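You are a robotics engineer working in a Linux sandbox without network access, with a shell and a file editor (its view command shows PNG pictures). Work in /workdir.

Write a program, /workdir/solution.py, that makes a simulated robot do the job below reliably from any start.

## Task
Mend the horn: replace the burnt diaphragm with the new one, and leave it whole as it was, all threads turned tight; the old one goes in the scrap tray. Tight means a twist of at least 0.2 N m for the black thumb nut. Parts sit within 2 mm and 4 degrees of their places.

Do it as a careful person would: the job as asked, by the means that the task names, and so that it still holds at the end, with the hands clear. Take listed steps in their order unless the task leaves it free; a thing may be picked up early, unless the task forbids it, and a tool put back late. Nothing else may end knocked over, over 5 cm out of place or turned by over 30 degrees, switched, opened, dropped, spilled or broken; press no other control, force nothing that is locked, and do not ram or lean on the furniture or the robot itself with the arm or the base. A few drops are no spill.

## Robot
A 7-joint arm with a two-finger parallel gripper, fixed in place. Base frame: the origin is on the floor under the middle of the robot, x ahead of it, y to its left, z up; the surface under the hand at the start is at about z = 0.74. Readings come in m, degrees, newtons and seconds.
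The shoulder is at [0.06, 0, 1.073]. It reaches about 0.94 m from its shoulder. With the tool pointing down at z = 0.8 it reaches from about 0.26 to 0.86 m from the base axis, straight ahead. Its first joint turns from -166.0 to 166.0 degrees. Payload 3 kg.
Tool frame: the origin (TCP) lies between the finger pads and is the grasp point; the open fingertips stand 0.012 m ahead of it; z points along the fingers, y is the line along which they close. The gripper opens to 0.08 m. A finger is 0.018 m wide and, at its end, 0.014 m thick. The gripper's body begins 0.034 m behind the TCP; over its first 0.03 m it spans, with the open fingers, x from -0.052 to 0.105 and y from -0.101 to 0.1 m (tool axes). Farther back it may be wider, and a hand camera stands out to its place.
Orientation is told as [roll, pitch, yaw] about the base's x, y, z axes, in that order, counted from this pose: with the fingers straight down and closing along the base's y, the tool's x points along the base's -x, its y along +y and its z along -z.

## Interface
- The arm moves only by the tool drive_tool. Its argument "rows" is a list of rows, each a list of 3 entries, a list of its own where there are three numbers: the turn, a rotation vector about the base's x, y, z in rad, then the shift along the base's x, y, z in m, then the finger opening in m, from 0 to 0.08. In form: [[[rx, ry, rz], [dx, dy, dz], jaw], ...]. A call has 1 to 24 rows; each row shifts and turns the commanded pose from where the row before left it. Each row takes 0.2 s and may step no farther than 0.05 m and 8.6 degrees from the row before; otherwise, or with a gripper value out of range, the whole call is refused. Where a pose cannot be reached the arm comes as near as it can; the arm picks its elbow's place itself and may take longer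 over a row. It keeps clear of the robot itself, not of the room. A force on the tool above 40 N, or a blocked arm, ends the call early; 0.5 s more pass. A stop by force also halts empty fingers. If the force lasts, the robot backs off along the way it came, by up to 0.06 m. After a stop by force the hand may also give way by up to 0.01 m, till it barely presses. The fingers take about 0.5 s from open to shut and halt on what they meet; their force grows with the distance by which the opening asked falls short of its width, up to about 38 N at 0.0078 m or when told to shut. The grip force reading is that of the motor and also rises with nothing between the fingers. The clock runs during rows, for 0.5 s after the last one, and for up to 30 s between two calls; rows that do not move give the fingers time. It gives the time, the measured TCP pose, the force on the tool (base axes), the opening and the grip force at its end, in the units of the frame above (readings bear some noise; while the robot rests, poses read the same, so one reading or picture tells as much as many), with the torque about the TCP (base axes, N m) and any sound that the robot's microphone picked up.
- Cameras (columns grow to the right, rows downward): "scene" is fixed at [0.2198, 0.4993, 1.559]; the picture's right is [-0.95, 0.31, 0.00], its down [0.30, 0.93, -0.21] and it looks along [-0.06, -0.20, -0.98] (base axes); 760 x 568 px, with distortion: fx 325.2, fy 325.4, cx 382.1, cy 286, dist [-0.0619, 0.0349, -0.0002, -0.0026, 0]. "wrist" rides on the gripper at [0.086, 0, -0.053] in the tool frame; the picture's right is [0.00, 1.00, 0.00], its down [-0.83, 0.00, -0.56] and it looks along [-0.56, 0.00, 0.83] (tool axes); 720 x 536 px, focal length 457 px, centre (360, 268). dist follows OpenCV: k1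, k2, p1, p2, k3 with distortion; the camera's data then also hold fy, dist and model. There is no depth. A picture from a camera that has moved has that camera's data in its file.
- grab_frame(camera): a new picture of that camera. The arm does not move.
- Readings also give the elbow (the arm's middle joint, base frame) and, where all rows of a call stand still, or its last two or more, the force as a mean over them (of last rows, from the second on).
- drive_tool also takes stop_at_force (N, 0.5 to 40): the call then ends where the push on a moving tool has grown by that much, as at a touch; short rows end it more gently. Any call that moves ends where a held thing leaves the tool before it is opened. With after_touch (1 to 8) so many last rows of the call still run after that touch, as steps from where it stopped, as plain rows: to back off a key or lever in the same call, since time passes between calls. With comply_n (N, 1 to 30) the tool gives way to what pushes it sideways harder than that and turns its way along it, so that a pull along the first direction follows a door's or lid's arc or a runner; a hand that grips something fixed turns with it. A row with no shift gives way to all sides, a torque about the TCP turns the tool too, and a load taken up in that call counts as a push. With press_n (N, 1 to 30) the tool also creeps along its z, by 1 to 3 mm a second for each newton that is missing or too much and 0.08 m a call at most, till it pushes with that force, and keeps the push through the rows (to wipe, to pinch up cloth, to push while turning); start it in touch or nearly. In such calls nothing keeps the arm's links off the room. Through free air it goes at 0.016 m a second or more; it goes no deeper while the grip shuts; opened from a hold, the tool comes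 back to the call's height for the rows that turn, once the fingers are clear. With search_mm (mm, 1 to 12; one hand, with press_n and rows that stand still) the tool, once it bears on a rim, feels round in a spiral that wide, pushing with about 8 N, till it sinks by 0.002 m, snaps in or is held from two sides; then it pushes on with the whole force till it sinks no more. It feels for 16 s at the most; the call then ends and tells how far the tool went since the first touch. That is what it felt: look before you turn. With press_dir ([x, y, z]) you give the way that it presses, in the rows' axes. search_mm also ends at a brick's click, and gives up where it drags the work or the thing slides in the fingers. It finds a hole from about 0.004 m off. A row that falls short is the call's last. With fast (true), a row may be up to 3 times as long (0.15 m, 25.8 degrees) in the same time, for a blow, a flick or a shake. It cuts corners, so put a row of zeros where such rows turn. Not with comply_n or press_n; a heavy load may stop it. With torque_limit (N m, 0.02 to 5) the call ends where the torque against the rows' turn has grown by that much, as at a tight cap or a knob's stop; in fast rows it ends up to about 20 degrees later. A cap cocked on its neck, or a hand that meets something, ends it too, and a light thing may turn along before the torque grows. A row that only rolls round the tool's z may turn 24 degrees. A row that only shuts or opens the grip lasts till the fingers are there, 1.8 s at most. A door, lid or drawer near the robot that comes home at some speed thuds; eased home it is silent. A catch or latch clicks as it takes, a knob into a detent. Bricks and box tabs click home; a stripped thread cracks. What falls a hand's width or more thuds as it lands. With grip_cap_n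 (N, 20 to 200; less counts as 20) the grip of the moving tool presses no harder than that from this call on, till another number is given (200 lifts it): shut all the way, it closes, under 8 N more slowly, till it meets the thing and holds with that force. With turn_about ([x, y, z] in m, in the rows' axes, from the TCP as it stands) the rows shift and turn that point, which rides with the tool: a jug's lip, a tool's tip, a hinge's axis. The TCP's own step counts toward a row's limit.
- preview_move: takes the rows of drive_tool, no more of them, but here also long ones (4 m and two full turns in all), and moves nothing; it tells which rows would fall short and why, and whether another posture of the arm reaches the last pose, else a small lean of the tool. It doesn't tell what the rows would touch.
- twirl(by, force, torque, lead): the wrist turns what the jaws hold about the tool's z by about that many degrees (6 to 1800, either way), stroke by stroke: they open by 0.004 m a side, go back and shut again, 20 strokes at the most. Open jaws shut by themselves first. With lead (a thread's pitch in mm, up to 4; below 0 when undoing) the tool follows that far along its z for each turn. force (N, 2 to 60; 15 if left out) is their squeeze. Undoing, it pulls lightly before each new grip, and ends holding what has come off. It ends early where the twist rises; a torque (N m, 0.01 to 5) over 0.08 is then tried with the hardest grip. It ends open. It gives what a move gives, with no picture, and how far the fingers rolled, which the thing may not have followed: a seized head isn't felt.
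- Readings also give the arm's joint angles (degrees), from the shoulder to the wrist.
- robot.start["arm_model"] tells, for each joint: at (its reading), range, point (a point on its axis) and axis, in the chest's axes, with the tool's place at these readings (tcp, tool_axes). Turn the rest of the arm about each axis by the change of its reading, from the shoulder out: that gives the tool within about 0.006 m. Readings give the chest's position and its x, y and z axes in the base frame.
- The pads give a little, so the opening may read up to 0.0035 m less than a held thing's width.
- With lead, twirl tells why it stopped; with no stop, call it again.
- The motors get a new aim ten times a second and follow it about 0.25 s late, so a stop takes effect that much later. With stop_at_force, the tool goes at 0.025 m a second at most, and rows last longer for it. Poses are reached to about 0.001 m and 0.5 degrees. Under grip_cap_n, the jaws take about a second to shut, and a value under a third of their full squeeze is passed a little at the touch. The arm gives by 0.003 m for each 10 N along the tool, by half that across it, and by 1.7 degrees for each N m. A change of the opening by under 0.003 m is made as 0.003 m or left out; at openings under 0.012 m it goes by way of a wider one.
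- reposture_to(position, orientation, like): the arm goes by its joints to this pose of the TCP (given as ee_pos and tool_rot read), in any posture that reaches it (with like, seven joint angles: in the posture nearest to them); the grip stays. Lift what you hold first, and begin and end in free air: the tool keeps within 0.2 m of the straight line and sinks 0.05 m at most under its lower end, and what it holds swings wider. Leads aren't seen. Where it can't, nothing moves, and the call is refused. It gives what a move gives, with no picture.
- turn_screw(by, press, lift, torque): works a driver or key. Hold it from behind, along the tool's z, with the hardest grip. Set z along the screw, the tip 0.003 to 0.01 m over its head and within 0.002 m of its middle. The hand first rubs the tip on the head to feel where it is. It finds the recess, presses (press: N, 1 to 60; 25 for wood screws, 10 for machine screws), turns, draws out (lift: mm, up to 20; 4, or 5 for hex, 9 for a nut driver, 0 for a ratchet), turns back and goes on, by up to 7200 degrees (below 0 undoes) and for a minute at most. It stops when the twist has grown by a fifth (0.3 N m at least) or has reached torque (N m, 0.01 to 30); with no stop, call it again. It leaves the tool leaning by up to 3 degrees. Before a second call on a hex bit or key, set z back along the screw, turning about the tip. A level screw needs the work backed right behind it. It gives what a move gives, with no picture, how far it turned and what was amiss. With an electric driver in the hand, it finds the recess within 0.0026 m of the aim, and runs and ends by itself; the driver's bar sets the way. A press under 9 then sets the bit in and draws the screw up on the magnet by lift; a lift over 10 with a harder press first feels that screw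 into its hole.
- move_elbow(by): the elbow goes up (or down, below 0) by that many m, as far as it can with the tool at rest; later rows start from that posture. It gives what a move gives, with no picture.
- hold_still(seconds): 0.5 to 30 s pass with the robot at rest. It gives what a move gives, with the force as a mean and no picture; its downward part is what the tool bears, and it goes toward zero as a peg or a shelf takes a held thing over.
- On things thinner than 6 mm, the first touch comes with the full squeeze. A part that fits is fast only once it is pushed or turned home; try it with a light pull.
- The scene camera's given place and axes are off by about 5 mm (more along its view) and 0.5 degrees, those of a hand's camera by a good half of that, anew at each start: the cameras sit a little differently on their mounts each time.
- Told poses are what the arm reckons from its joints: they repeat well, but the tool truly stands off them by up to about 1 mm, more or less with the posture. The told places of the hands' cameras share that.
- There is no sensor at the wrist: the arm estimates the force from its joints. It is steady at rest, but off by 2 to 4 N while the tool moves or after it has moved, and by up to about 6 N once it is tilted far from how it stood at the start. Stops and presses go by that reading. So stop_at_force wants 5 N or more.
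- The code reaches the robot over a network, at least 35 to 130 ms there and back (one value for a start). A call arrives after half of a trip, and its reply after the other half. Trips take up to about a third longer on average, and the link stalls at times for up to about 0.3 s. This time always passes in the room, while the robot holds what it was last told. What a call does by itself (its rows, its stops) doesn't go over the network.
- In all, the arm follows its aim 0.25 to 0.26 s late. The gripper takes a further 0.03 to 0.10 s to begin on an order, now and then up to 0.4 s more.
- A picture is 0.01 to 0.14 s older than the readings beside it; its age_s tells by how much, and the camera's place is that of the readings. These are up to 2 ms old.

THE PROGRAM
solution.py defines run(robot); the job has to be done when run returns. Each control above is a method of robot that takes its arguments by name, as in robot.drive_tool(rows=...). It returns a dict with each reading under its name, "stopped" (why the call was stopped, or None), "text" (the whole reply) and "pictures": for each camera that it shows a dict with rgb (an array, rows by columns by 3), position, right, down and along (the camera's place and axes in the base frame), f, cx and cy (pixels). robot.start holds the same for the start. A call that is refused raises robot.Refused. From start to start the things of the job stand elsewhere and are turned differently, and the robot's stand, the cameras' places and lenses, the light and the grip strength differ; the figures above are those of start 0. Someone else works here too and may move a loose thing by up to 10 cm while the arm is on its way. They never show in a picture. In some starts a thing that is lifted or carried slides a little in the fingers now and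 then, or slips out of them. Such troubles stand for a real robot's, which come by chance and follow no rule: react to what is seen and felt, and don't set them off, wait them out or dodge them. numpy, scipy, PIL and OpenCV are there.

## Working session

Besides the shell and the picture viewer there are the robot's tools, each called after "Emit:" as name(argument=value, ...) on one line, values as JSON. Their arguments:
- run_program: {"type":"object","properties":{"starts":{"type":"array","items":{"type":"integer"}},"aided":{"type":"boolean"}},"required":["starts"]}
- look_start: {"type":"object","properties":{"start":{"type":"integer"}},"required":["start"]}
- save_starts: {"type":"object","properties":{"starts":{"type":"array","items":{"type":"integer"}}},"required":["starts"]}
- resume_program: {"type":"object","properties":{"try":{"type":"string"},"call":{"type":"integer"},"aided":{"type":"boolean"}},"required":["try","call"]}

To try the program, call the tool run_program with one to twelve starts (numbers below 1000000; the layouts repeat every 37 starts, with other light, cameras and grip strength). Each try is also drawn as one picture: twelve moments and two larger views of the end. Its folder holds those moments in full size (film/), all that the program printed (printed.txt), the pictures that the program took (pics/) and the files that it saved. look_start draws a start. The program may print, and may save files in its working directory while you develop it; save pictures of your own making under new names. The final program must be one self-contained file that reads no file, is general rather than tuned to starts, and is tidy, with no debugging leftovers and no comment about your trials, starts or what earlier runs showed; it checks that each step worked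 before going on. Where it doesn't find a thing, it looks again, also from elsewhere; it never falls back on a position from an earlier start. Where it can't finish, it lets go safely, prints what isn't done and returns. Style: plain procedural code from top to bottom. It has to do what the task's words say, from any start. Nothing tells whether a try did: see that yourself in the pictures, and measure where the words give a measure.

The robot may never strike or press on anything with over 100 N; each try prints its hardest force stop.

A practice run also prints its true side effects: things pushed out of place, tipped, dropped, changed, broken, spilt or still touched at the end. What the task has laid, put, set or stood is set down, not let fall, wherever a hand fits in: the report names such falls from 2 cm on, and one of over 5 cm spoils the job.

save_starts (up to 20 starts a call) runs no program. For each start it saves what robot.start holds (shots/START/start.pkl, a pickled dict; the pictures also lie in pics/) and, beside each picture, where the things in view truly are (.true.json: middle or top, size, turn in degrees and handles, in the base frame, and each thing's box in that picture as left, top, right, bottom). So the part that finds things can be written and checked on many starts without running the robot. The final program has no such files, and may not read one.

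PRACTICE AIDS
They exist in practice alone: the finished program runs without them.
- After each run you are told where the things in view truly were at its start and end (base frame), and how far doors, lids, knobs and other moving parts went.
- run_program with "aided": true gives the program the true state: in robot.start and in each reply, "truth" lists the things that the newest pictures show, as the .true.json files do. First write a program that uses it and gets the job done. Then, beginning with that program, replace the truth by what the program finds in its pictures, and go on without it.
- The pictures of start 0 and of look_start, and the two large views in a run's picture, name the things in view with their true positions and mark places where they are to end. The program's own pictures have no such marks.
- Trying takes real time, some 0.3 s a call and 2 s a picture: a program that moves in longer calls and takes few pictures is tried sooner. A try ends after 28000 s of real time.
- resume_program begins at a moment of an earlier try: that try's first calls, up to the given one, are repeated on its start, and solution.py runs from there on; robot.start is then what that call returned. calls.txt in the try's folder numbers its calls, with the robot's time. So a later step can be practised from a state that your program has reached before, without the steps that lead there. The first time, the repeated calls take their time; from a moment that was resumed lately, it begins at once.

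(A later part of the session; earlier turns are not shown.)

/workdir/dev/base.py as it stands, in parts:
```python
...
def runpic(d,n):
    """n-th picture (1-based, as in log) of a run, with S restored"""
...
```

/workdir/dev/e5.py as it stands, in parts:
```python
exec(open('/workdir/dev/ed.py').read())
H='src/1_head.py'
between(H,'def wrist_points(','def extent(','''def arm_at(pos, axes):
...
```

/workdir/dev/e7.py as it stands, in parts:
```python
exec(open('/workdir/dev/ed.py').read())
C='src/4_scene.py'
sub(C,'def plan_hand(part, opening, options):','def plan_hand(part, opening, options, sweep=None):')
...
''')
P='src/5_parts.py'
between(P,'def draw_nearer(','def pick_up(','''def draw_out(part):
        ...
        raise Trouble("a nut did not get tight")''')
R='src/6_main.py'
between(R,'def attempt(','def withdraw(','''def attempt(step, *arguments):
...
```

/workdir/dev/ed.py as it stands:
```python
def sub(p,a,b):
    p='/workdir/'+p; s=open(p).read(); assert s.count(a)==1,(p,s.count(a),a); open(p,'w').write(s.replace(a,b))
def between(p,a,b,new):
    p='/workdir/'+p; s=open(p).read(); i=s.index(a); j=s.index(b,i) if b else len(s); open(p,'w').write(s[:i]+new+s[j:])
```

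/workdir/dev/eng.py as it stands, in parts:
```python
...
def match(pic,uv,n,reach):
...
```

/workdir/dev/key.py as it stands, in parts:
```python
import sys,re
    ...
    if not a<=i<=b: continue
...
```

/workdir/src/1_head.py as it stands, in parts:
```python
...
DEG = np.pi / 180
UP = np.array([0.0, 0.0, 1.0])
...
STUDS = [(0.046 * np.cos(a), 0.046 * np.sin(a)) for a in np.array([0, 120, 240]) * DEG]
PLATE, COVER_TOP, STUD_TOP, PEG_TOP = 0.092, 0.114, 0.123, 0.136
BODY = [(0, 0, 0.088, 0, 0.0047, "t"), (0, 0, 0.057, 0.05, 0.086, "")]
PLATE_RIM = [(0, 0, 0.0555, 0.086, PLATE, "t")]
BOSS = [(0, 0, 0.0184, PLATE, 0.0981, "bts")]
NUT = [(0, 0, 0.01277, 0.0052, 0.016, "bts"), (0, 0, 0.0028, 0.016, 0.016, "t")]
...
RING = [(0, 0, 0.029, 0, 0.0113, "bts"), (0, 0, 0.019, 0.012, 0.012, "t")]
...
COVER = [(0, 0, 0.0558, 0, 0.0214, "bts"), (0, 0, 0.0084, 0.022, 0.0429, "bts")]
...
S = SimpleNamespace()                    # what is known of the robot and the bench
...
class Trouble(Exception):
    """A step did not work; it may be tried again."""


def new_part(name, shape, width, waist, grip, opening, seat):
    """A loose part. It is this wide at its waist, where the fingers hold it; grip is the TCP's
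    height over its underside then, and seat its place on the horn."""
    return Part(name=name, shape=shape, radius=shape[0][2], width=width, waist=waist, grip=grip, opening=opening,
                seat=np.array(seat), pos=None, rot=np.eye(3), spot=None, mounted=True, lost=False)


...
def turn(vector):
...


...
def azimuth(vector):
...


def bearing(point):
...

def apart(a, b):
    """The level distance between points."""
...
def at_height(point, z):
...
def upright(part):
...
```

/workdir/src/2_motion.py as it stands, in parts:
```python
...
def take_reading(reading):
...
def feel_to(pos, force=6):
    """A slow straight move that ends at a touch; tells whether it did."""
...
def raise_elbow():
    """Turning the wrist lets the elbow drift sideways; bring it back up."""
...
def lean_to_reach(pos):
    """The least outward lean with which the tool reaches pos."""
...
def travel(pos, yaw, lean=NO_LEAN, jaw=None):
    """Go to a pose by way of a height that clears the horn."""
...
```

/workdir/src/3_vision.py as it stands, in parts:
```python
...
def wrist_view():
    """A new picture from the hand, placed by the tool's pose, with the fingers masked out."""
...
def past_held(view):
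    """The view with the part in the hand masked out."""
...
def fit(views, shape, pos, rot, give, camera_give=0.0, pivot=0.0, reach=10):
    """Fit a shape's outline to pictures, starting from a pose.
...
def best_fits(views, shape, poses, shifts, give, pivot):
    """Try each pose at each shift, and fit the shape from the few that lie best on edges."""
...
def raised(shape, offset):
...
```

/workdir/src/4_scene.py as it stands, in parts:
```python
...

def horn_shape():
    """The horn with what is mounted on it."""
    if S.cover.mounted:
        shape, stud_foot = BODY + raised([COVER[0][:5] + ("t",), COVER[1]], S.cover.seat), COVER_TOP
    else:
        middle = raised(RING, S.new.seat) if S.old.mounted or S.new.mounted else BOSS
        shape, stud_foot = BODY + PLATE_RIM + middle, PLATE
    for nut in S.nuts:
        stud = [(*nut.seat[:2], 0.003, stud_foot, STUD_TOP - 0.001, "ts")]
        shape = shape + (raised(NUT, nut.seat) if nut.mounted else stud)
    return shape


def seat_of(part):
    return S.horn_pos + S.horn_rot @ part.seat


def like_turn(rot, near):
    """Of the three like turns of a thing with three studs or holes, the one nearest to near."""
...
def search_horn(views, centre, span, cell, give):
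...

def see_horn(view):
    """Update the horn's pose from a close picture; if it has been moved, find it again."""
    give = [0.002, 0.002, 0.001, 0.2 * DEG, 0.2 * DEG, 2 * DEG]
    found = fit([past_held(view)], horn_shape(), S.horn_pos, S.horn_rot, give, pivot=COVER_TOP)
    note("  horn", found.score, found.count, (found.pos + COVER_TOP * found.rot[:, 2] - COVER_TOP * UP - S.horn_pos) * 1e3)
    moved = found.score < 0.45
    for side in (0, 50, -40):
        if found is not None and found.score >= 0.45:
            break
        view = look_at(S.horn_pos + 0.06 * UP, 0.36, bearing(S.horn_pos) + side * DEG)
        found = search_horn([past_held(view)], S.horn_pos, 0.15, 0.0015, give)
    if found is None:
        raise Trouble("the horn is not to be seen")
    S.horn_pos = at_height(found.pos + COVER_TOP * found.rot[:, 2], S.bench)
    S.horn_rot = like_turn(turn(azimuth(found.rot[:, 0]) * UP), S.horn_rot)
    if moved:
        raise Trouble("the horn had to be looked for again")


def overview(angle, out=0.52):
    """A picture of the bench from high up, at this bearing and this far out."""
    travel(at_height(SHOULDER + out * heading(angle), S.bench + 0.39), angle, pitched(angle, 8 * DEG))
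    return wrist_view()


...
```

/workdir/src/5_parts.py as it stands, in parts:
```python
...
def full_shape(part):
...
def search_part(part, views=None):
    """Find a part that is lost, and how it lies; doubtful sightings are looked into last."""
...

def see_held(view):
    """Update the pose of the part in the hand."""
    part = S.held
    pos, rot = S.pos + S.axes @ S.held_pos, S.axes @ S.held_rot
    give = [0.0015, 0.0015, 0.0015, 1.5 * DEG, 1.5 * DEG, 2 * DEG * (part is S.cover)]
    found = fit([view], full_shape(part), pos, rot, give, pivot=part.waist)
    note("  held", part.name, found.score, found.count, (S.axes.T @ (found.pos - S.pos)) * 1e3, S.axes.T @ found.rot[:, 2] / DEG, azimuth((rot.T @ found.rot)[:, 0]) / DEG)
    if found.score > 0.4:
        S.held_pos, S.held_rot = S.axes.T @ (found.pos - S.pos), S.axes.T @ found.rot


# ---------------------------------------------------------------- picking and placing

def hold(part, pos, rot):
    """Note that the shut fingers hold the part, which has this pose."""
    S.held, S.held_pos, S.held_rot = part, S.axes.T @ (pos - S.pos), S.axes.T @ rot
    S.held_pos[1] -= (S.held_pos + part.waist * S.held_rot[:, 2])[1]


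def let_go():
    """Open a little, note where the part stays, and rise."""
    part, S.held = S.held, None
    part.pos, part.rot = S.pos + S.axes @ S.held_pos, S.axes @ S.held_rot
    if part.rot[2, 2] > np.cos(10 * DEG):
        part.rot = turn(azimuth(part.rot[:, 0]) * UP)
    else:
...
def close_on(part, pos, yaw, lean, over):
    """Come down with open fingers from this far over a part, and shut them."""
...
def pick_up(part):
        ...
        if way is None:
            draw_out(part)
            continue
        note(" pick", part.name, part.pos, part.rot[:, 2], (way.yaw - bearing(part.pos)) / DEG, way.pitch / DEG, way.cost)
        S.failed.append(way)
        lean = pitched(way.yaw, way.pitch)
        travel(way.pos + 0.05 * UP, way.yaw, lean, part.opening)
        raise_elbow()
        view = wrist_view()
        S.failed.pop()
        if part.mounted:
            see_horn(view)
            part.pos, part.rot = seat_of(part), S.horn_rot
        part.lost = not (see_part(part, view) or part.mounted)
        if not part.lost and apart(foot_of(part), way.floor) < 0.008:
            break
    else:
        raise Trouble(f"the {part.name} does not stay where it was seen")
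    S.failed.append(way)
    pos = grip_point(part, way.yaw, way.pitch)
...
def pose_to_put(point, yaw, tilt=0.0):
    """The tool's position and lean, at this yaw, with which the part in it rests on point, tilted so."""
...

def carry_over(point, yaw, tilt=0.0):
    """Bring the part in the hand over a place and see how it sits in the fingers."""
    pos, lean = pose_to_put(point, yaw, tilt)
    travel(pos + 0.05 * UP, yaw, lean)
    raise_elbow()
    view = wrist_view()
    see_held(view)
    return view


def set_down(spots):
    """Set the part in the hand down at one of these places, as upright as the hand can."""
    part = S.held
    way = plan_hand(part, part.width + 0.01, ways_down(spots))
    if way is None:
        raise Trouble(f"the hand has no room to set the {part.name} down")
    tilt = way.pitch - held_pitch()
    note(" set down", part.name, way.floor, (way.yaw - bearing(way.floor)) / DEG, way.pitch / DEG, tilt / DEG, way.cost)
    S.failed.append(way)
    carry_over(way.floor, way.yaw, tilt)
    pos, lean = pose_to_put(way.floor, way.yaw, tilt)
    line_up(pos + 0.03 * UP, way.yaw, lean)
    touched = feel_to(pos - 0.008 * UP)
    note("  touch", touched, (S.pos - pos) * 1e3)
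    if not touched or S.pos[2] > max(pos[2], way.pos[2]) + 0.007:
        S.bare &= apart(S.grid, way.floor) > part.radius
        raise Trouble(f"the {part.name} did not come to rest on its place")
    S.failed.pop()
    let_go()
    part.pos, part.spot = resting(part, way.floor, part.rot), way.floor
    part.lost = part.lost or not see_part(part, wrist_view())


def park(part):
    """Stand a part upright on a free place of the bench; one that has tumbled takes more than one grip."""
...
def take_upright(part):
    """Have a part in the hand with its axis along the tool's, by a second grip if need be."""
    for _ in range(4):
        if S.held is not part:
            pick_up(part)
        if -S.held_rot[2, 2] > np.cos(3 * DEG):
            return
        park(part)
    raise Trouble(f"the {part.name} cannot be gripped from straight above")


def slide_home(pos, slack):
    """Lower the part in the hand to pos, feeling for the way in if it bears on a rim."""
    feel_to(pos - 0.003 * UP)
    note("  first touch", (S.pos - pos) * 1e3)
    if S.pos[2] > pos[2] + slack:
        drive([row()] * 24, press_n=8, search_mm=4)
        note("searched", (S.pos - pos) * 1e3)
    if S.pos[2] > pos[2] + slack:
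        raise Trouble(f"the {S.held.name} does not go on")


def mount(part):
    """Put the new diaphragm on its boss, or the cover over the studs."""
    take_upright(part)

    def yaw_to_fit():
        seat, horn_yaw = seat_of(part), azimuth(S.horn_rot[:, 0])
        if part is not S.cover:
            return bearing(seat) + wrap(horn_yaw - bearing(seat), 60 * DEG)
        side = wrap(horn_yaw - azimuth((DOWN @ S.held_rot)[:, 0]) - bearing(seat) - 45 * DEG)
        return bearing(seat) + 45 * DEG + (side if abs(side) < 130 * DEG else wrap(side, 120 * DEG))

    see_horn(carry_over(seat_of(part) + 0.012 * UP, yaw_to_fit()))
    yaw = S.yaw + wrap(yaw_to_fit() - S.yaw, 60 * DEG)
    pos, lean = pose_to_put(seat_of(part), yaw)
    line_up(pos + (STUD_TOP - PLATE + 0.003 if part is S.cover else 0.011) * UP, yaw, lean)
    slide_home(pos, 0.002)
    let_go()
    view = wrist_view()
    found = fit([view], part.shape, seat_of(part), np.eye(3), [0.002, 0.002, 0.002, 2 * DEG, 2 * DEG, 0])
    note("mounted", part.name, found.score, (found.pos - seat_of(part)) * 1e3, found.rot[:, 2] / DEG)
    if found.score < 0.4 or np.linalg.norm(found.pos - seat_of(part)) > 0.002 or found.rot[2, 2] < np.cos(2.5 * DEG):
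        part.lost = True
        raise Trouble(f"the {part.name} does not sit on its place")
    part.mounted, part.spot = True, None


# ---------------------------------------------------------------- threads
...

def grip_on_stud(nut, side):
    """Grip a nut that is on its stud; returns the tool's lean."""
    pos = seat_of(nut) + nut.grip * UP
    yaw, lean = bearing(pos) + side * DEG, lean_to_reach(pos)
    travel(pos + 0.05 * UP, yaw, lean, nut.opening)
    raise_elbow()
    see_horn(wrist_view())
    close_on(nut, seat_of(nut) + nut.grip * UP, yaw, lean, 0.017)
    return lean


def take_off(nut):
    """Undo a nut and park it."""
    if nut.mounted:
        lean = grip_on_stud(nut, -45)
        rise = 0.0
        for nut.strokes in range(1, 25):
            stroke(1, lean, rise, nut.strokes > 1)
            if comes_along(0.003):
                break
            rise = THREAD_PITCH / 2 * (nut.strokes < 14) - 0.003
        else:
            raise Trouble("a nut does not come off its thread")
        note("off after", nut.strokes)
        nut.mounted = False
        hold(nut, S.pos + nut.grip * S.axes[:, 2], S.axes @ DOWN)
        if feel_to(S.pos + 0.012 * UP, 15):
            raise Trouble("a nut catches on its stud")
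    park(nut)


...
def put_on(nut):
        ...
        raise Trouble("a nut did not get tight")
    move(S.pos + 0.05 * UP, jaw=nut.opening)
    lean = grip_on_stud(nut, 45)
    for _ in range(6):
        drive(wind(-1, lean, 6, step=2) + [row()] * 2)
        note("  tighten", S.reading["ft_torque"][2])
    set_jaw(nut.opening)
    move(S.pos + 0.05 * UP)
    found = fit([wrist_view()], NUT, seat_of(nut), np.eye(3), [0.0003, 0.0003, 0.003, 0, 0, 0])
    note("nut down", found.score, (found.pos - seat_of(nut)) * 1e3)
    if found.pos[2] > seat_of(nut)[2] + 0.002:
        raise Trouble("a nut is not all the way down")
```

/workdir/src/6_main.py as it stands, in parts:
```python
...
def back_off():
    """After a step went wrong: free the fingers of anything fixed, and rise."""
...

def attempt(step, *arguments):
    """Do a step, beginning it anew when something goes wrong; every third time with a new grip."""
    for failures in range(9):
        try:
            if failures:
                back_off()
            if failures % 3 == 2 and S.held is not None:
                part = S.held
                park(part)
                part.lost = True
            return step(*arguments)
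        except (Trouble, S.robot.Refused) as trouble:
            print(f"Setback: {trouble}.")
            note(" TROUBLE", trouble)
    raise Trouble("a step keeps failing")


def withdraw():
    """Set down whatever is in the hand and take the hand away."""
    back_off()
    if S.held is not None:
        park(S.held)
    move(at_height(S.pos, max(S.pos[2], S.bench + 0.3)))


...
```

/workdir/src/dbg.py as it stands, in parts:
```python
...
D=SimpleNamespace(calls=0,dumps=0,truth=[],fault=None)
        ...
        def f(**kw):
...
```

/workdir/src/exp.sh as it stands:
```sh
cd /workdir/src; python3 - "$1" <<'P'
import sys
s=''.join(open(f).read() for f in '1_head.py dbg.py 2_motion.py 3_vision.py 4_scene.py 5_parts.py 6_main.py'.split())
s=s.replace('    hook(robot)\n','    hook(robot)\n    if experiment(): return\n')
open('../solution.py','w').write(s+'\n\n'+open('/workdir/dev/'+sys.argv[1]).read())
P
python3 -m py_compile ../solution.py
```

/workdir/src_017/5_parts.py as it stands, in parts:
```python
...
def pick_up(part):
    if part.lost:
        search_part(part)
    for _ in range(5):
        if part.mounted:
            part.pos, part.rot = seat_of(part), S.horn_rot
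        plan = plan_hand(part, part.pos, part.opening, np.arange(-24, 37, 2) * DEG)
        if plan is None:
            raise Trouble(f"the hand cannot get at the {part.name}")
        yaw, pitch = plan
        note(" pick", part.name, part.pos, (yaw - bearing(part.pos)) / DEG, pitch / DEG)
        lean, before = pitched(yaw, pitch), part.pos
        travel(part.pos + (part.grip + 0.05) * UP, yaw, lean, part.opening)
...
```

```bash
cd /workdir; cp -r src src_027; cat > /tmp/e.py <<'E'
exec(open('/workdir/dev/ed.py').read())
sub('src/1_head.py','''    """A step did not work; it may be tried again."""
''','''    """A step did not work; it may be tried again."""


class Misfit(Trouble):
    """The part in the hand or the horn is not as it was taken to be."""
''')
sub('src/1_head.py','''pos=None, rot=np.eye(3), spot=None, mounted=True, lost=False)''','''pos=None, rot=np.eye(3), spot=None, strokes=0, mounted=True, lost=False)''')
between('src/4_scene.py','def horn_shape','def seat_of','''def horn_shape():
    """The horn with what is mounted on it."""
    if S.cover.mounted:
        shape, stud_foot = BODY + raised([COVER[0][:5] + ("t",), COVER[1]], S.cover.seat), COVER_TOP
    else:
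        middle = raised(RING, S.new.seat) if S.old.mounted or S.new.mounted else BOSS
        shape, stud_foot = BODY + PLATE_RIM + middle, PLATE
    for nut, (x, y) in zip(S.nuts, STUDS):
        stud = [(x, y, 0.003, stud_foot, STUD_TOP - 0.001, "ts"), (x, y, 0.002, STUD_TOP, STUD_TOP, "t")]
        hole = [(x, y, 0.0037, COVER_TOP, COVER_TOP, "t")] * S.cover.mounted
        shape = shape + (raised(NUT, nut.seat) if nut.mounted else stud + hole)
    return shape


''')
between('src/4_scene.py','def see_horn','def overview','''def horn_turn(view, pos, rot):
    """The horn's turn as its studs and nuts show it: rot, unless another fits clearly better."""
    shape = [c if c[0] or c[1] else c[:5] + ("",) for c in horn_shape()]
    give = [0.0005, 0.0005, 0, 0, 0, 1 * DEG]
    poses = [(pos, rot @ turn(angle * UP)) for angle in np.arange(-60, 60, 1.5) * DEG]
    other = max(best_fits([view], shape, poses, np.zeros((1, 3)), give, 0), key=lambda f: f.score)
    least = max(fit([view], shape, pos, rot, give, reach=4).score + 0.12, 0.38)
    note("  horn turn", other.score, least, other.count, azimuth((rot.T @ other.rot)[:, 0]) / DEG)
    return other.rot if other.count > 40 and other.score > least else rot


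def see_horn(view):
    """Update the horn's pose from a close picture; if it has been moved, find it again."""
    give = [0.002, 0.002, 0.001, 0.2 * DEG, 0.2 * DEG, 2 * DEG]
    found = fit([past_held(view)], horn_shape(), S.horn_pos, S.horn_rot, give, pivot=COVER_TOP)
    note("  horn", found.score, found.count, (found.pos + COVER_TOP * found.rot[:, 2] - COVER_TOP * UP - S.horn_pos) * 1e3)
    moved = found.score < 0.45
    for side in (0, 50, -40):
        if found is not None and found.score >= 0.45:
            break
        view = look_at(S.horn_pos + 0.06 * UP, 0.36, bearing(S.horn_pos) + side * DEG)
        found = search_horn([past_held(view)], S.horn_pos, 0.15, 0.0015, give)
    if found is None:
        raise Misfit("the horn is not to be seen")
    rot = found.rot if S.held is S.cover else horn_turn(past_held(view), found.pos, found.rot)
    before, S.horn_rot = S.horn_rot, like_turn(turn(azimuth(rot[:, 0]) * UP), S.horn_rot)
    S.horn_pos = at_height(found.pos + COVER_TOP * found.rot[:, 2], S.bench)
    if moved or before[:, 0] @ S.horn_rot[:, 0] < np.cos(6 * DEG):
        raise Misfit("the horn had to be looked for again")


''')
between('src/5_parts.py','def see_held','# ---------------------------------------------------------------- picking','''def see_held(view):
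    """Update the pose of the part in the hand, which may have slid down; tells whether it was seen."""
    part = S.held
    pos, rot = S.pos + S.axes @ S.held_pos, S.axes @ S.held_rot
    turns = [1.5 * DEG, 1.5 * DEG, 2 * DEG * (part is S.cover)]
    found = fit([view], full_shape(part), pos, rot, [0.0015] * 3 + turns, pivot=part.waist)
    if found.score < 0.5:
        fits = [fit([view], full_shape(part), pos - slide * UP, rot, [0.0007, 0.0007, 0.002] + turns, pivot=part.waist)
                for slide in (0.003, 0.006, 0.009)]
        found = max([found] + fits, key=lambda f: f.score - 15 * abs(pos[2] - f.pos[2]))
    note("  held", part.name, found.score, found.count, (S.axes.T @ (found.pos - S.pos)) * 1e3, S.axes.T @ found.rot[:, 2] / DEG, azimuth((rot.T @ found.rot)[:, 0]) / DEG)
    if found.score > 0.35:
        S.held_pos, S.held_rot = S.axes.T @ (found.pos - S.pos), S.axes.T @ found.rot
    return found.score > 0.35


def check_fit(view):
    """Before a part is put on the horn: see that it sits well in the fingers, and where the horn is."""
    part = S.held
    if not see_held(view) or S.held_pos[2] > part.grip + 0.0045 or -S.held_rot[2, 2] < np.cos(5 * DEG):
        raise Misfit(f"the {part.name} has shifted in the fingers")
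    see_horn(view)


''')
between('src/5_parts.py','def carry_over','def set_down','''def carry_over(point, yaw, tilt=0.0):
    """Bring the part in the hand over a place; returns a picture from there."""
    pos, lean = pose_to_put(point, yaw, tilt)
    travel(pos + 0.05 * UP, yaw, lean)
    raise_elbow()
    return wrist_view()


''')
sub('src/5_parts.py','''    carry_over(way.floor, way.yaw, tilt)
''','''    doubt = 0.007 if see_held(carry_over(way.floor, way.yaw, tilt)) else 0.013
''')
sub('src/5_parts.py','max(pos[2], way.pos[2]) + 0.007:','max(pos[2], way.pos[2]) + doubt:')
sub('src/5_parts.py','''    feel_to(pos - 0.003 * UP)
    note("  first touch", (S.pos - pos) * 1e3)
''','''    feel_to(pos - 0.005 * UP)
    note("  first touch", (S.pos - pos) * 1e3)
''')
sub('src/5_parts.py','''        raise Trouble(f"the {S.held.name} does not go on")
''','''        raise Trouble(f"the {S.held.name} does not go on")
    if S.pos[2] < pos[2] - 0.003:
        raise Misfit(f"the {S.held.name} went past its place")
''')
sub('src/5_parts.py','see_horn(carry_over(seat_of(part) + 0.012 * UP, yaw_to_fit()))','check_fit(carry_over(seat_of(part) + 0.012 * UP, yaw_to_fit()))')
sub('src/5_parts.py','''    part.mounted, part.spot = True, None
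''','''    part.mounted, part.spot = True, None
    see_horn(view)
''')
sub('src/5_parts.py','''    """Put the new diaphragm on its boss, or the cover over the studs."""
''','''    """Put the new diaphragm on its boss, or the cover over the studs."""
    if part.mounted:
        return
''')
sub('src/5_parts.py','''    view = wrist_view()
    see_held(view)
    see_horn(view)
''','''    check_fit(wrist_view())
''')
between('src/5_parts.py','def grip_on_stud','        rise = 0.0\n        for nut.strokes','''def nut_height(nut, view):
    """How far over its seat the picture shows a nut on its stud."""
    fits = [fit([view], NUT, seat_of(nut) + z * UP, np.eye(3), [0.0003, 0.0003, 0.002, 0, 0, 0], reach=5)
            for z in (0, 0.003, 0.006)]
    found = max(fits, key=lambda f: f.score)
    note("  nut height", found.score, (found.pos - seat_of(nut)) * 1e3)
    return found.pos[2] - seat_of(nut)[2] if found.score > 0.35 else 0.0


def grip_on_stud(nut, side):
    """Grip a nut that is on its stud; returns the tool's lean."""
    pos = seat_of(nut) + nut.grip * UP
    yaw, lean = bearing(pos) + side * DEG, lean_to_reach(pos)
    travel(pos + 0.05 * UP, yaw, lean, nut.opening)
    raise_elbow()
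    view = wrist_view()
    see_horn(view)
    nut.pos = seat_of(nut) + max(nut_height(nut, view), 0) * UP
    try:
        close_on(nut, nut.pos + nut.grip * UP, yaw, lean, 0.017)
    except Trouble:
        nut.mounted, nut.lost = False, True
        raise
    return lean


def on_stud(nut):
    """Whether a nut is on its stud; one that is lost is looked for first."""
    if nut.lost:
        search_part(nut)
        nut.mounted = upright(nut) and np.linalg.norm((nut.pos - seat_of(nut)) * [1, 1, 0.3]) < 0.004
    return nut.mounted


def take_off(nut):
    """Undo a nut and park it."""
    if on_stud(nut):
        lean = grip_on_stud(nut, -45)
''')
sub('src/5_parts.py','''    if nut.mounted:
        lean = grip_on_stud(nut, 135)''','''    if on_stud(nut):
        lean = grip_on_stud(nut, 135)''')
between('src/5_parts.py','    found = fit([wrist_view()], NUT, seat_of(nut)','        raise Trouble("a nut is not all','''    if nut_height(nut, wrist_view()) > 0.002:
''')
between('src/6_main.py','def attempt','def withdraw','''def begin_afresh():
    """Set down the part in the hand, to be gripped anew, and look at the horn with the hand empty."""
    part = S.held
    park(part)
    part.lost = True
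    see_horn(look_at(S.horn_pos + COVER_TOP * UP, 0.2, bearing(S.horn_pos)))


def attempt(step, *arguments):
    """Do a step, beginning it anew when something goes wrong; every third time at least with a new grip."""
    misfit = False
    for failures in range(9):
        try:
            if failures:
                back_off()
            if S.held is not None and (misfit or failures % 3 == 2):
                begin_afresh()
            return step(*arguments)
        except (Trouble, S.robot.Refused) as trouble:
            misfit = isinstance(trouble, Misfit)
            print(f"Setback: {trouble}.")
            note(" TROUBLE", trouble)
    raise Trouble("a step keeps failing")


''')
E
python3 /tmp/e.py && sh src/build.sh
cat > dev/t22.py <<'E'
exec(open('/workdir/dev/base.py').read())
import re
OUT=[]
def note(*a): OUT.append(a)
def look_at(*a): raise Trouble('look')
NH=[];HT=[];HS=[]
for d in sys.argv[1:]:
    L=open(f'/workdir/runs/{d}/log.txt').read().split('\n'); n=0
    for i,l in enumerate(L):
        m=re.match(r' +PIC (\d+)',l)
        if m: n=int(m.group(1))
        if l.startswith(('  horn ','mounted ','nut down')):
            v=runpic(d,n); OUT.clear()
            if l.startswith('mounted '): (S.cover if 'cover' in l else S.new).mounted=True
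            try:
                if S.held is not None: see_held(v)
                OUT.clear()
                see_horn(v)
            except Trouble as e: print(d,n,l[:30],'TROUBLE',e,OUT)
            for o in OUT:
                if o[0]=='  horn turn': HT.append(o[1:]); 
                if o[0]=='  horn turn' and o[1]>o[2]-0.06: print(d,n,o)
                if o[0]=='  horn': HS.append((l[:7]=='mounted',o[1],*o[3]))
            if S.held is None:
                for nut in S.nuts:
                    if nut.mounted and apart(seat_of(nut),S.pos)<0.01:
                        OUT.clear(); h=nut_height(nut,v); NH.append((OUT[0][1],*OUT[0][2]))
                        if abs(h)>0.001 or OUT[0][1]<0.5: print(d,n,OUT)
np.set_printoptions(precision=2,suppress=True,linewidth=200)
HS=np.array(HS)
for k,A in (('turn',HT),('nut',NH),('horn',HS[HS[:,0]==0]),('horn after mount',HS[HS[:,0]==1])): print(k,len(A)); print(np.percentile(np.array(A),[0,3,50,97,100],axis=0))
E
time python3 dev/t22.py $(cd runs; ls -d 017_* 023_* 027_start15*) 2>&1 | cut -c1-250
```

```text
017_start13 57   horn 0.04323 536 [-0.8899, - TROUBLE look [('  horn', 0.05570063335490162, 578, array([-0.6408, -0.5121, -0.1444]))]
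017_start13 57 [('  nut height', 0.020253199883237743, array([-0.0035,  0.0089,  6.1246]))]
017_start13 59 [('  nut height', 0.40988612499540017, array([ 0.0905,  0.0039, -1.3985]))]
017_start13 60 [('  nut height', 0.43930852977178636, array([ 0.0976, -0.3686, -1.2074]))]
017_start13 61 [('  nut height', 0.29023431031115177, array([ 0.0169, -0.1888, -0.3491]))]
017_start13 62 [('  nut height', 0.47747547334137336, array([ 0.0808, -0.1443, -0.7587]))]
017_start16 69 [('  nut height', 0.6774859880407668, array([-0.4366,  0.0157,  1.1986]))]
017_start5 38 ('  horn turn', 0.7167785756914377, 0.7471146487545715, 226, np.float64(0.6695786322349787))
023_start15 44 ('  horn turn', 0.651678304704651, 0.6712873235725139, 209, np.float64(-0.5202911183222778))
023_start4 38 ('  horn turn', 0.7213766472947976, 0.7299363644451803, 205, np.float64(0.19531050693868565))
027_start153 51 [('  nut height', 0.6882419856122806, array([-0.3068, -0.0173, -1.0851]))]
027_start153 52 [('  nut height', 0.8172548881102092, array([-0.0081, -0.1445, -1.0946]))]
027_start153 56 [('  nut height', 0.7439391446913352, array([-0.2   , -0.0004, -1.0779]))]
turn 264
[[  0.41   0.53  73.    -1.02]
 [  0.54   0.66 132.89  -0.52]
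 [  0.7    0.82 225.5   -0.01]
 [  0.8    0.91 297.11   0.33]
 [  0.92   1.04 299.     0.76]]
nut 142
[[ 0.02 -0.44 -0.37 -1.4 ]
 [ 0.51 -0.21 -0.19 -1.06]
 [ 0.74 -0.01 -0.02  0.06]
 [ 0.82  0.21  0.06  0.65]
 [ 0.85  0.37  0.17  6.12]]
horn 250
[[ 0.    0.06 -2.15 -1.66 -0.71]
 [ 0.    0.61 -0.8  -0.84 -0.4 ]
 [ 0.    0.75 -0.01 -0.01  0.04]
 [ 0.    0.88  1.1   0.57  0.62]
 [ 0.    0.94  5.17  0.85  0.97]]
horn after mount 30
[[ 1.    0.63 -0.97 -0.24 -0.23]
 [ 1.    0.63 -0.45 -0.18 -0.21]
 [ 1.    0.77  0.05  0.17  0.03]
 [ 1.    0.82  0.56  0.6   0.48]
 [ 1.    0.82  0.66  1.02  0.51]]
real	0m56.602s
user	0m55.657s
sys	0m0.385s
```

```bash
cd /workdir; python3 - <<'E'
exec(open('/workdir/dev/ed.py').read())
sub('src/5_parts.py','''    for _ in range(4):
        reading = take_reading(S.robot.twirl''','''    for _ in range(5):
        reading = take_reading(S.robot.twirl''')
E
cat > dev/x7.py <<'E'
def experiment():
    global dump_state, grip_point, hold
    rng=np.random.default_rng(int(abs(S.pos.sum()*1e4+S.robot.start['pictures']['wrist']['rgb'].sum())))
    ds=dump_state; D.step=0
    lost_at=rng.integers(2,5); turn_at=rng.choice([6,7,8,9,10],2,replace=False)
    def f():
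        ds(); D.step+=1
        if D.step==lost_at:
            n=S.nuts[D.step-2]; n.mounted,n.lost,n.pos=False,True,seat_of(n); note(' FAULT nut taken for lost')
        if D.step in turn_at:
            a=rng.choice([-1,1])*rng.uniform(8,45); S.horn_rot=S.horn_rot@turn(a*DEG*UP); note(' FAULT horn turn',a)
    dump_state=f
    gp,hd=grip_point,hold; D.up=0.0
    def g(part,yaw,pitch):
        return gp(part,yaw,pitch)+D.up*UP*(abs(pitch)<5*DEG)
    def h(part,pos,rot):
        hd(part,pos+D.up*UP*(D.step>5 and np.linalg.norm(S.lean)<5*DEG),rot); note(' FAULT slide',D.up)
        D.up=float(rng.choice([0,0,0.003,0.0055])) if D.step>4 else 0.0
    grip_point,hold=g,h
    return False
E
sh src/exp.sh x7.py
```

```text
(no output)
```

Emit:
run_program(starts=[176,201,202,203], aided=true)

```text
start 176: the program ran to its end; ended at 1132 s after 555 calls; force stops 0; side effects: none; picture: runs/028_start176/film.png
truly, at the start (base frame, m): horn driver middle [0.557, 0.574, 0.801], turned -1.0 degrees; diaphragm middle [0.799, 0.455, 0.749], turned 36.0 degrees; driver cover middle [0.557, 0.574, 0.854], turned -1.0 degrees; black thumb nut middle [0.558, 0.62, 0.862], turned -1.0 degrees; black thumb nut middle [0.516, 0.552, 0.862], turned -1.0 degrees; black thumb nut middle [0.596, 0.55, 0.862], turned -1.0 degrees; scrap tray top [0.33, 0.6, 0.744], turned 0.0 degrees; blue lead middle [0.05, 0.464, 0.743]; yellow plug middle [-0.057, 0.588, 0.747], turned 0.0 degrees; blue plug middle [0.026, 0.588, 0.747], turned 0.0 degrees; blue plug middle [0.074, 0.588, 0.747], turned 0.0 degrees; test speaker middle [0.05, 0.735, 0.786], turned 0.0 degrees; crossover unit middle [-0.215, 0.735, 0.777], turned 0.0 degrees
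truly, at the end (base frame, m): horn driver middle [0.552, 0.579, 0.801], turned 0.0 degrees; driver cover middle [0.552, 0.579, 0.854], turned 0.0 degrees; black thumb nut middle [0.552, 0.625, 0.862], turned 169.0 degrees; black thumb nut middle [0.512, 0.556, 0.862], turned 144.0 degrees; black thumb nut middle [0.591, 0.556, 0.862], turned -152.0 degrees; burnt diaphragm middle [0.33, 0.604, 0.753], turned -24.0 degrees; scrap tray top [0.33, 0.6, 0.744], turned 0.0 degrees; scrap tray middle [0.33, 0.6, 0.752], turned 0.0 degrees; blue plug middle [0.074, 0.588, 0.747], turned 0.0 degrees; blue lead middle [0.05, 0.464, 0.743]; blue plug middle [0.026, 0.588, 0.747], turned 0.0 degrees; test speaker middle [0.05, 0.735, 0.786], turned 0.0 degrees
Setback: the horn had to be looked for again.
Setback: the horn had to be looked for again.
Setback: the horn had to be looked for again.
The horn is mended.

start 201: the program ran to its end; ended at 1283 s after 595 calls; force stops 0; side effects: none; picture: runs/028_start201/film.png
truly, at the start (base frame, m): horn driver middle [0.469, 0.507, 0.801], turned 6.0 degrees; diaphragm middle [0.314, 0.323, 0.749], turned -169.0 degrees; driver cover middle [0.469, 0.507, 0.854], turned 6.0 degrees; black thumb nut middle [0.464, 0.553, 0.862], turned 6.0 degrees; black thumb nut middle [0.432, 0.48, 0.862], turned 6.0 degrees; black thumb nut middle [0.511, 0.489, 0.862], turned 6.0 degrees; scrap tray top [0.23, 0.5, 0.744], turned 0.0 degrees; scrap tray middle [0.23, 0.5, 0.752], turned 0.0 degrees; horn driver leaflet middle [0.314, 0.754, 0.873], turned 0.0 degrees
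truly, at the end (base frame, m): horn driver middle [0.469, 0.507, 0.801], turned 6.0 degrees; driver cover middle [0.47, 0.507, 0.854], turned 6.0 degrees; black thumb nut middle [0.465, 0.553, 0.862], turned -94.0 degrees; black thumb nut middle [0.432, 0.48, 0.862], turned -153.0 degrees; black thumb nut middle [0.511, 0.489, 0.862], turned -119.0 degrees; burnt diaphragm middle [0.23, 0.501, 0.753], turned 26.0 degrees; scrap tray top [0.23, 0.5, 0.744], turned 0.0 degrees; scrap tray middle [0.23, 0.5, 0.752], turned 0.0 degrees; blue plug middle [-0.026, 0.488, 0.747], turned 0.0 degrees; blue lead middle [-0.05, 0.364, 0.743]; horn driver leaflet middle [0.314, 0.754, 0.873], turned 0.0 degrees; blue plug middle [-0.074, 0.488, 0.747], turned 0.0 degrees; test speaker middle [-0.05, 0.635, 0.786], turned 0.0 degrees
Setback: the new diaphragm has shifted in the fingers.
Setback: the horn had to be looked for again.
Setback: the thumb nut has shifted in the fingers.
Setback: the horn had to be looked for again.
Setback: the thumb nut has shifted in the fingers.
The horn is mended.

start 202: the program ran to its end; ended at 1672 s after 805 calls; force stops 0; side effects: none; picture: runs/028_start202/film.png
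truly, at the start (base frame, m): horn driver middle [0.5, 0.477, 0.801], turned -10.0 degrees; diaphragm middle [0.483, 0.299, 0.749], turned -37.0 degrees; driver cover middle [0.5, 0.477, 0.854], turned -10.0 degrees; black thumb nut middle [0.508, 0.523, 0.862], turned -10.0 degrees; black thumb nut middle [0.456, 0.461, 0.862], turned -10.0 degrees; black thumb nut middle [0.535, 0.448, 0.862], turned -10.0 degrees; scrap tray top [0.23, 0.5, 0.744], turned 0.0 degrees; blue plug middle [-0.026, 0.489, 0.747], turned 0.0 degrees; blue plug middle [-0.074, 0.489, 0.747], turned 0.0 degrees; test speaker middle [-0.05, 0.635, 0.786], turned 0.0 degrees; blue lead middle [-0.05, 0.364, 0.743]; yellow plug middle [-0.156, 0.489, 0.747], turned 0.0 degrees; scrap tray middle [0.23, 0.5, 0.752], turned 0.0 degrees
truly, at the end (base frame, m): horn driver middle [0.499, 0.477, 0.801], turned -11.0 degrees; driver cover middle [0.5, 0.477, 0.854], turned -11.0 degrees; black thumb nut middle [0.508, 0.522, 0.862], turned -133.0 degrees; black thumb nut middle [0.456, 0.462, 0.862], turned 108.0 degrees; black thumb nut middle [0.534, 0.447, 0.862], turned 142.0 degrees; burnt diaphragm middle [0.23, 0.5, 0.753], turned -11.0 degrees; scrap tray top [0.23, 0.5, 0.744], turned 0.0 degrees; scrap tray middle [0.23, 0.5, 0.752], turned 0.0 degrees; blue plug middle [-0.026, 0.489, 0.747], turned 0.0 degrees; blue lead middle [-0.05, 0.364, 0.743]; blue plug middle [-0.074, 0.489, 0.747], turned 0.0 degrees; horn driver leaflet middle [0.3, 0.76, 0.873], turned -2.0 degrees; test speaker middle [-0.05, 0.635, 0.786], turned 0.0 degrees
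Setback: the horn had to be looked for again.
Setback: the cover has shifted in the fingers.
Setback: the cover has shifted in the fingers.
Setback: the cover slipped out of the fingers.
Setback: the cover has shifted in the fingers.
Setback: the cover has shifted in the fingers.
Setback: the cover has shifted in the fingers.
Setback: the cover has shifted in the fingers.
Setback: the horn had to be looked for again.
The horn is mended.

start 203: the program ran to its end; ended at 1344 s after 627 calls; force stops 0; side effects: none; picture: runs/028_start203/film.png
truly, at the start (base frame, m): horn driver middle [0.486, 0.398, 0.801], turned 16.0 degrees; diaphragm middle [0.678, 0.348, 0.749], turned 49.0 degrees; driver cover middle [0.486, 0.398, 0.854], turned 16.0 degrees; black thumb nut middle [0.473, 0.442, 0.862], turned 16.0 degrees; black thumb nut middle [0.454, 0.365, 0.862], turned 16.0 degrees; black thumb nut middle [0.531, 0.387, 0.862], turned 16.0 degrees; scrap tray top [0.23, 0.55, 0.744], turned 0.0 degrees
truly, at the end (base frame, m): horn driver middle [0.488, 0.397, 0.801], turned 15.0 degrees; driver cover middle [0.488, 0.397, 0.854], turned 16.0 degrees; black thumb nut middle [0.476, 0.441, 0.862], turned 128.0 degrees; black thumb nut middle [0.455, 0.364, 0.862], turned 141.0 degrees; black thumb nut middle [0.532, 0.385, 0.862], turned 158.0 degrees; burnt diaphragm middle [0.23, 0.552, 0.753], turned 157.0 degrees; scrap tray top [0.23, 0.551, 0.744], turned 0.0 degrees; scrap tray middle [0.23, 0.551, 0.752], turned 0.0 degrees; blue plug middle [-0.026, 0.538, 0.747], turned 0.0 degrees; blue lead middle [-0.05, 0.414, 0.743]; blue plug middle [-0.074, 0.538, 0.747], turned 0.0 degrees; test speaker middle [-0.05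, 0.685, 0.786], turned 0.0 degrees
Setback: the horn had to be looked for again.
Setback: the cover does not go on.
Setback: the horn had to be looked for again.
Setback: the thumb nut has shifted in the fingers.
Setback: the thumb nut has shifted in the fingers.
The horn is mended.
```

```bash
cd /workdir; python3 dev/key.py 028_start202 | sed -n '1,200p' | cut -c1-140
```

```text
1 == look the bench over 0
28 calibrated 0.7776 [0.4992,0.4776,0.7402] [1.0596,-1.7339,2.5866,1.7421,-3.7972,-1.9882]
61   lying new 3 [0.4832,0.2999,0.7402] 0.9387 [0.4829,0.2991,0.74] [0.0035,0.0159,0.9999]
62 survey [0.2292,0.4996,0.7402] [0.4829,0.2991,0.7402] [0.6432,0.3336,0.7402]
63 == undo nut 1 50.3
72   nut height 0.775 [-0.0115,-0.0265,-0.0144]
118 off after 13
119  FAULT slide 0
121  set down nut [0.3352,0.3816,0.7402] 60 1.924e-17 0 -4.756
128   held nut 0.6908 72 [-0.2724,-0.0454,15.2285] [-0.1584,0.0995,-57.2955] -0.0001375
131   touch True [0.3881,-0.5573,-0.1277]
136   see nut 0.6144 100 [0.3356,0.3811,0.7402] True
137 == undo nut 2 167.3
147   nut height 0.756 [0.0449,0.0123,-0.0049]
198 off after 13
199  FAULT slide 0
201  set down nut [0.6752,0.4456,0.7402] 120 -9.029e-18 0 -4.51
208   held nut 0.6105 72 [-0.0544,0.0517,15.1954] [-0.2348,-0.1188,-57.2952] 0.0002434
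211   touch True [0.285,0.5773,0.1049]
216   see nut 0.7537 100 [0.6751,0.4462,0.7404] True
217 == undo nut 3 288.9
219  FAULT nut taken for lost
252   lying nut 3 [0.5341,0.4476,0.8542] 0.8218 [0.5342,0.4482,0.8541] [-0.0101,-0.0276,0.9996]
260   nut height 0.7321 [-0.027,-0.0099,-0.0801]
309 off after 13
310  FAULT slide 0
312  set down nut [0.2312,0.3896,0.7402] 20 -1.942e-17 0 -4.453
321   held nut 0.678 73 [-0.4519,-0.026,15.5816] [-1.1013,0.258,-57.2846] -0.002481
327   touch True [0.1044,-0.1994,-0.17]
332   see nut 0.5553 102 [0.2313,0.389,0.7403] True
333 == lift the cover off 433.8
335  pick cover [0.4987,0.4772,0.8322] [0.0,0.0,1.0] 30 0 0.5998
344   see cover 0.7809 409 [0.4993,0.4774,0.8322] True
352  FAULT slide 0
354  set down cover [0.6392,0.3296,0.7402] 10 -0.1 0 -4.766
361   held cover 0.7542 281 [0.0106,-0.0553,36.6316] [-0.3376,-0.0536,-57.2948] -0.1487
364   touch True [0.3149,-0.0899,-0.031]
369   see cover 0.8278 401 [0.6394,0.3296,0.7402] True
370 == scrap the burnt 465.5
372  pick burnt [0.4994,0.4774,0.8322] [0.0,0.0,1.0] 30 10 1.314
380   see burnt 0.9601 210 [0.4994,0.4779,0.8316] True
393  FAULT slide 0
400  set down burnt [0.2294,0.5003,0.7442] 0 9.8 0 1.655
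407   held burnt 0.882 166 [3.4925,0.065,15.7246] [9.4702,0.132,-56.5076] 0.0001945
410   touch True [-0.1243,-0.0354,-0.3308]
415   see burnt 0.9516 210 [0.2293,0.5005,0.7438] True
434 == seat the new 510.7
436  FAULT horn turn 24.27
437  pick new [0.4829,0.2991,0.7402] [0.0,0.0,1.0] 10 0 0
443   see new 0.8934 212 [0.4828,0.2996,0.7397] True
449  FAULT slide 0
456   held new 0.795 149 [-0.3832,-0.0289,14.0865] [0.4456,-0.028,-57.294] -0.0008623
459  TROUBLE the horn had to be looked for again
461  set down new [0.1032,0.3896,0.7402] -10 0.4456 0 -4.265
467   held new 0.7346 150 [-0.3478,-0.0114,13.9518] [0.3935,-0.0106,-57.2944] -1.047e-05
471   touch True [0.5839,0.086,-0.2539]
476   see new 0.907 213 [0.1037,0.3897,0.7396] True
501   lying new 3 [0.1043,0.3899,0.7402] 0.8951 [0.104,0.3895,0.7399] [-0.0025,0.0107,0.9999]
502  pick new [0.104,0.3895,0.7402] [0.0,0.0,1.0] 0 0 0.005236
508   see new 0.9144 212 [0.1034,0.3898,0.7396] True
515  FAULT slide 0
522   held new 0.7728 149 [0.0229,-0.0421,13.6819] [0.3644,0.105,-57.2945] -0.0004495
527   first touch [0.12,0.5905,-0.2815]
532 mounted new 0.8896 [0.3114,0.6149,-0.9892] [-0.3242,-0.0613,57.2948]
535 == put the cover back 605.8
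537  pick cover [0.6394,0.3296,0.7402] [0.0,0.0,1.0] 10 0 0
544   see cover 0.8054 409 [0.6394,0.3296,0.74] True
553  FAULT slide 0.0055
559   held cover 0.8644 311 [0.693,-0.0212,42.202] [-0.1208,-0.086,-57.2956] 0.06349
560  TROUBLE the cover has shifted in the fingers
562  set down cover [0.6392,0.3296,0.7402] 0 -0.1208 0 -4.766
568   held cover 0.7839 311 [0.836,0.0511,42.2328] [-0.3211,-0.0599,-57.2948] 0.01135
573   touch True [0.6753,0.0577,-0.0369]
578   see cover 0.7671 410 [0.6397,0.3299,0.7401] True
604   lying cover 3 [0.6405,0.33,0.7402] 0.8639 [0.6399,0.3298,0.7398] [0.0001,0.0005,1.0]
605  pick cover [0.6399,0.3298,0.7402] [0.0,0.0,1.0] 10 0 0
611   see cover 0.8003 409 [0.6399,0.3299,0.7401] True
621  FAULT slide 0.0055
627   held cover 0.8774 313 [0.5822,0.01,43.0221] [-0.0553,-0.0379,-57.2957] 0.04802
628  TROUBLE the cover has shifted in the fingers
630  set down cover [0.6392,0.3296,0.7402] 0 -0.05534 0 -4.76
636   held cover 0.7957 311 [0.6293,0.1172,42.8826] [-0.2072,-0.1342,-57.2952] -0.0259
641   touch True [0.1793,0.3282,0.0152]
646   see cover 0.7643 410 [0.6393,0.3299,0.7401] True
673   lying cover 3 [0.6404,0.3301,0.7402] 0.8678 [0.6397,0.33,0.7399] [0.0022,0.0008,1.0]
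674  pick cover [0.6397,0.33,0.7402] [0.0,0.0,1.0] 10 0 0
680   see cover 0.8094 409 [0.6396,0.33,0.7401] True
685  FAULT slide 0
687    drive 6 {} t731.3 p[0.64,0.3303,0.9157] w0.0000 g31 stopped in row 5: the held thing left the tool; the commanded pose is now the mea
688  TROUBLE the cover slipped out of the fingers
710   lying cover 3 [0.6319,0.3335,0.7402] 0.8421 [0.6319,0.3335,0.7399] [0.0005,0.0002,1.0]
711  pick cover [0.6319,0.3335,0.7402] [0.0,0.0,1.0] 10 0 0
717   see cover 0.8146 409 [0.6316,0.3334,0.7404] True
722  FAULT slide 0
728   held cover 0.8469 306 [0.9071,-0.0866,43.0161] [-0.011,0.0363,-57.2958] 3.514
729  TROUBLE the cover has shifted in the fingers
731  set down cover [0.6392,0.3296,0.7402] 10 -0.01099 0 -4.755
737   held cover 0.82 306 [1.1282,-0.0456,43.0474] [-0.2871,-0.0008,-57.2951] 0.2093
741   touch True [0.7265,0.3304,0.1475]
746   see cover 0.7992 410 [0.6399,0.3298,0.7399] True
773   lying cover 3 [0.6401,0.33,0.7402] 0.8489 [0.6398,0.3302,0.7399] [0.0012,-0.0014,1.0]
774  pick cover [0.6398,0.3302,0.7402] [0.0,0.0,1.0] 10 0 0
780   see cover 0.8016 410 [0.64,0.3301,0.7402] True
792  FAULT slide 0.0055
798   held cover 0.8655 307 [0.8735,-0.0373,42.7653] [-0.0156,0.1694,-57.2955] 0.2713
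799  TROUBLE the cover has shifted in the fingers
801  set down cover [0.6392,0.3296,0.7402] 0 -0.01555 0 -4.757
807   held cover 0.7806 305 [0.8873,-0.0764,42.6336] [-0.1571,0.1283,-57.2954] -0.1165
811   touch True [0.0206,-0.4163,0.0641]
816   see cover 0.7808 409 [0.6393,0.3292,0.7401] True
843   lying cover 3 [0.64,0.329,0.7402] 0.8497 [0.6394,0.3292,0.7398] [0.0011,0.0015,1.0]
844  pick cover [0.6394,0.3292,0.7402] [0.0,0.0,1.0] 10 0 0
850   see cover 0.8098 409 [0.6392,0.3292,0.7402] True
859  FAULT slide 0.0055
865   held cover 0.858 300 [0.1654,-0.1089,42.7438] [0.236,0.0435,-57.2953] 0.017
866  TROUBLE the cover has shifted in the fingers
868  set down cover [0.6392,0.3296,0.7402] 40 0.236 0 -4.752
874   held cover 0.7714 299 [0.0164,-0.094,42.6112] [0.3261,-0.0275,-57.2948] -0.09878
877   touch True [0.4168,0.3655,-0.0103]
882   see cover 0.8127 410 [0.6393,0.3301,0.7398] True
908   lying cover 3 [0.6402,0.33,0.7402] 0.8418 [0.6398,0.3301,0.7399] [0.0022,0.0026,1.0]
909  pick cover [0.6398,0.3301,0.7402] [0.0,0.0,1.0] 10 0 0
915   see cover 0.8015 410 [0.6393,0.3302,0.7401] True
924  FAULT slide 0.0055
930   held cover 0.8607 312 [-0.0501,-0.0039,42.269] [-0.1287,-0.0746,-57.2956] 0.2294
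931  TROUBLE the cover has shifted in the fingers
933  set down cover [0.6392,0.3296,0.7402] 40 -0.1287 0 -4.768
939   held cover 0.7458 312 [-0.03,0.0388,42.4306] [-0.0826,-0.1035,-57.2956] -0.1629
945   touch True [0.6669,0.6204,-0.1305]
950   see cover 0.8185 411 [0.6395,0.3305,0.7402] True
977   lying cover 3 [0.6401,0.3303,0.7402] 0.8629 [0.6398,0.3303,0.7398] [0.002,0.0011,1.0]
978  pick cover [0.6398,0.3303,0.7402] [0.0,0.0,1.0] 10 0 0
984   see cover 0.8026 409 [0.6396,0.3304,0.7403] True
994  FAULT slide 0
1000   held cover 0.8372 280 [0.4514,-0.2399,36.5865] [-0.2649,0.2091,-57.2948] -0.06659
1004   first touch [0.9423,-0.2622,20.3112]
1006 searched [0.7423,0.2378,-0.1888]
1011 mounted cover 0.7532 [0.7899,0.2609,-0.2927] [-0.1528,-0.0874,57.2955]
1014 == tighten nut 1 992.8
1016  FAULT horn turn -12.78
1017  pick nut [0.3356,0.3811,0.7402] [0.0,0.0,1.0] 10 0 0.001555
1024   see nut 0.8001 100 [0.3354,0.3808,0.7402] True
1036  FAULT slide 0
1044   held nut 0.6991 73 [-0.6911,0.0596,14.8624] [-0.5708,0.0712,-57.2929] 0.0005181
1047  TROUBLE the horn had to be looked for again
1049  set down nut [0.3312,0.3896,0.7402] 50 -0.5708 0 -4.757
1055   held nut 0.6808 73 [-0.6961,-0.0824,14.7954] [-0.7409,0.0313,-57.291] 8.841e-05
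1058   touch True [0.1395,-0.176,-0.2852]
1063   see nut 0.6136 103 [0.3314,0.3893,0.7402] True
1098   lying nut 3 [0.3322,0.389,0.7402] 0.8023 [0.3319,0.3898,0.7403] [-0.0258,-0.043,0.9987]
1099  pick nut [0.3319,0.3898,0.7402] [0.0,0.0,1.0] 10 0 0.0016
1105   see nut 0.7852 100 [0.3315,0.3891,0.7402] True
1115  FAULT slide 0
1123   held nut 0.6718 71 [-0.4628,-0.0245,15.368] [-0.1991,0.2313,-57.295] -0.0002545
1130   first touch [-0.0551,0.3696,1.932]
1132 searched [-0.2551,0.1696,0.032]
1155   nut height 0.669 [-0.0449,0.033,-0.2768]
1184   nut height 0.7335 [-0.0858,0.0131,-0.2382]
1185 == tighten nut 2 1209
1187  pick nut [0.6751,0.4462,0.7404] [0.0,0.0,1.0] 100 0 0.04712
1194   see nut 0.7991 99 [0.6752,0.4459,0.7404] True
1199  FAULT slide 0.003
1206   held nut 0.6645 71 [0.0948,-0.0392,17.5526] [-0.1246,0.0547,-57.2956] -0.0003639
1211   first touch [1.003,-0.1491,0.0474]
1237   nut height 0.712 [-0.1601,-0.0495,-0.4238]
1264   nut height 0.7148 [0.012,-0.0835,-1.0582]
1265 == tighten nut 3 1526
1267  pick nut [0.2313,0.389,0.7403] [0.0,0.0,1.0] 10 0 0.001382
1274   see nut 0.7421 100 [0.2312,0.3888,0.7403] True
1284  FAULT slide 0
1292   held nut 0.6289 74 [-0.137,-0.2058,15.2453] [-0.2971,0.2549,-57.2944] 0.0006841
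1297   first touch [-0.1977,0.2029,-0.1453]
1321   nut height 0.6171 [-0.1998,0.0518,-0.1594]
1346   nut height 0.7718 [-0.2944,0.1439,0.039]
1347 == see that the burnt is still in the tray 1665
```

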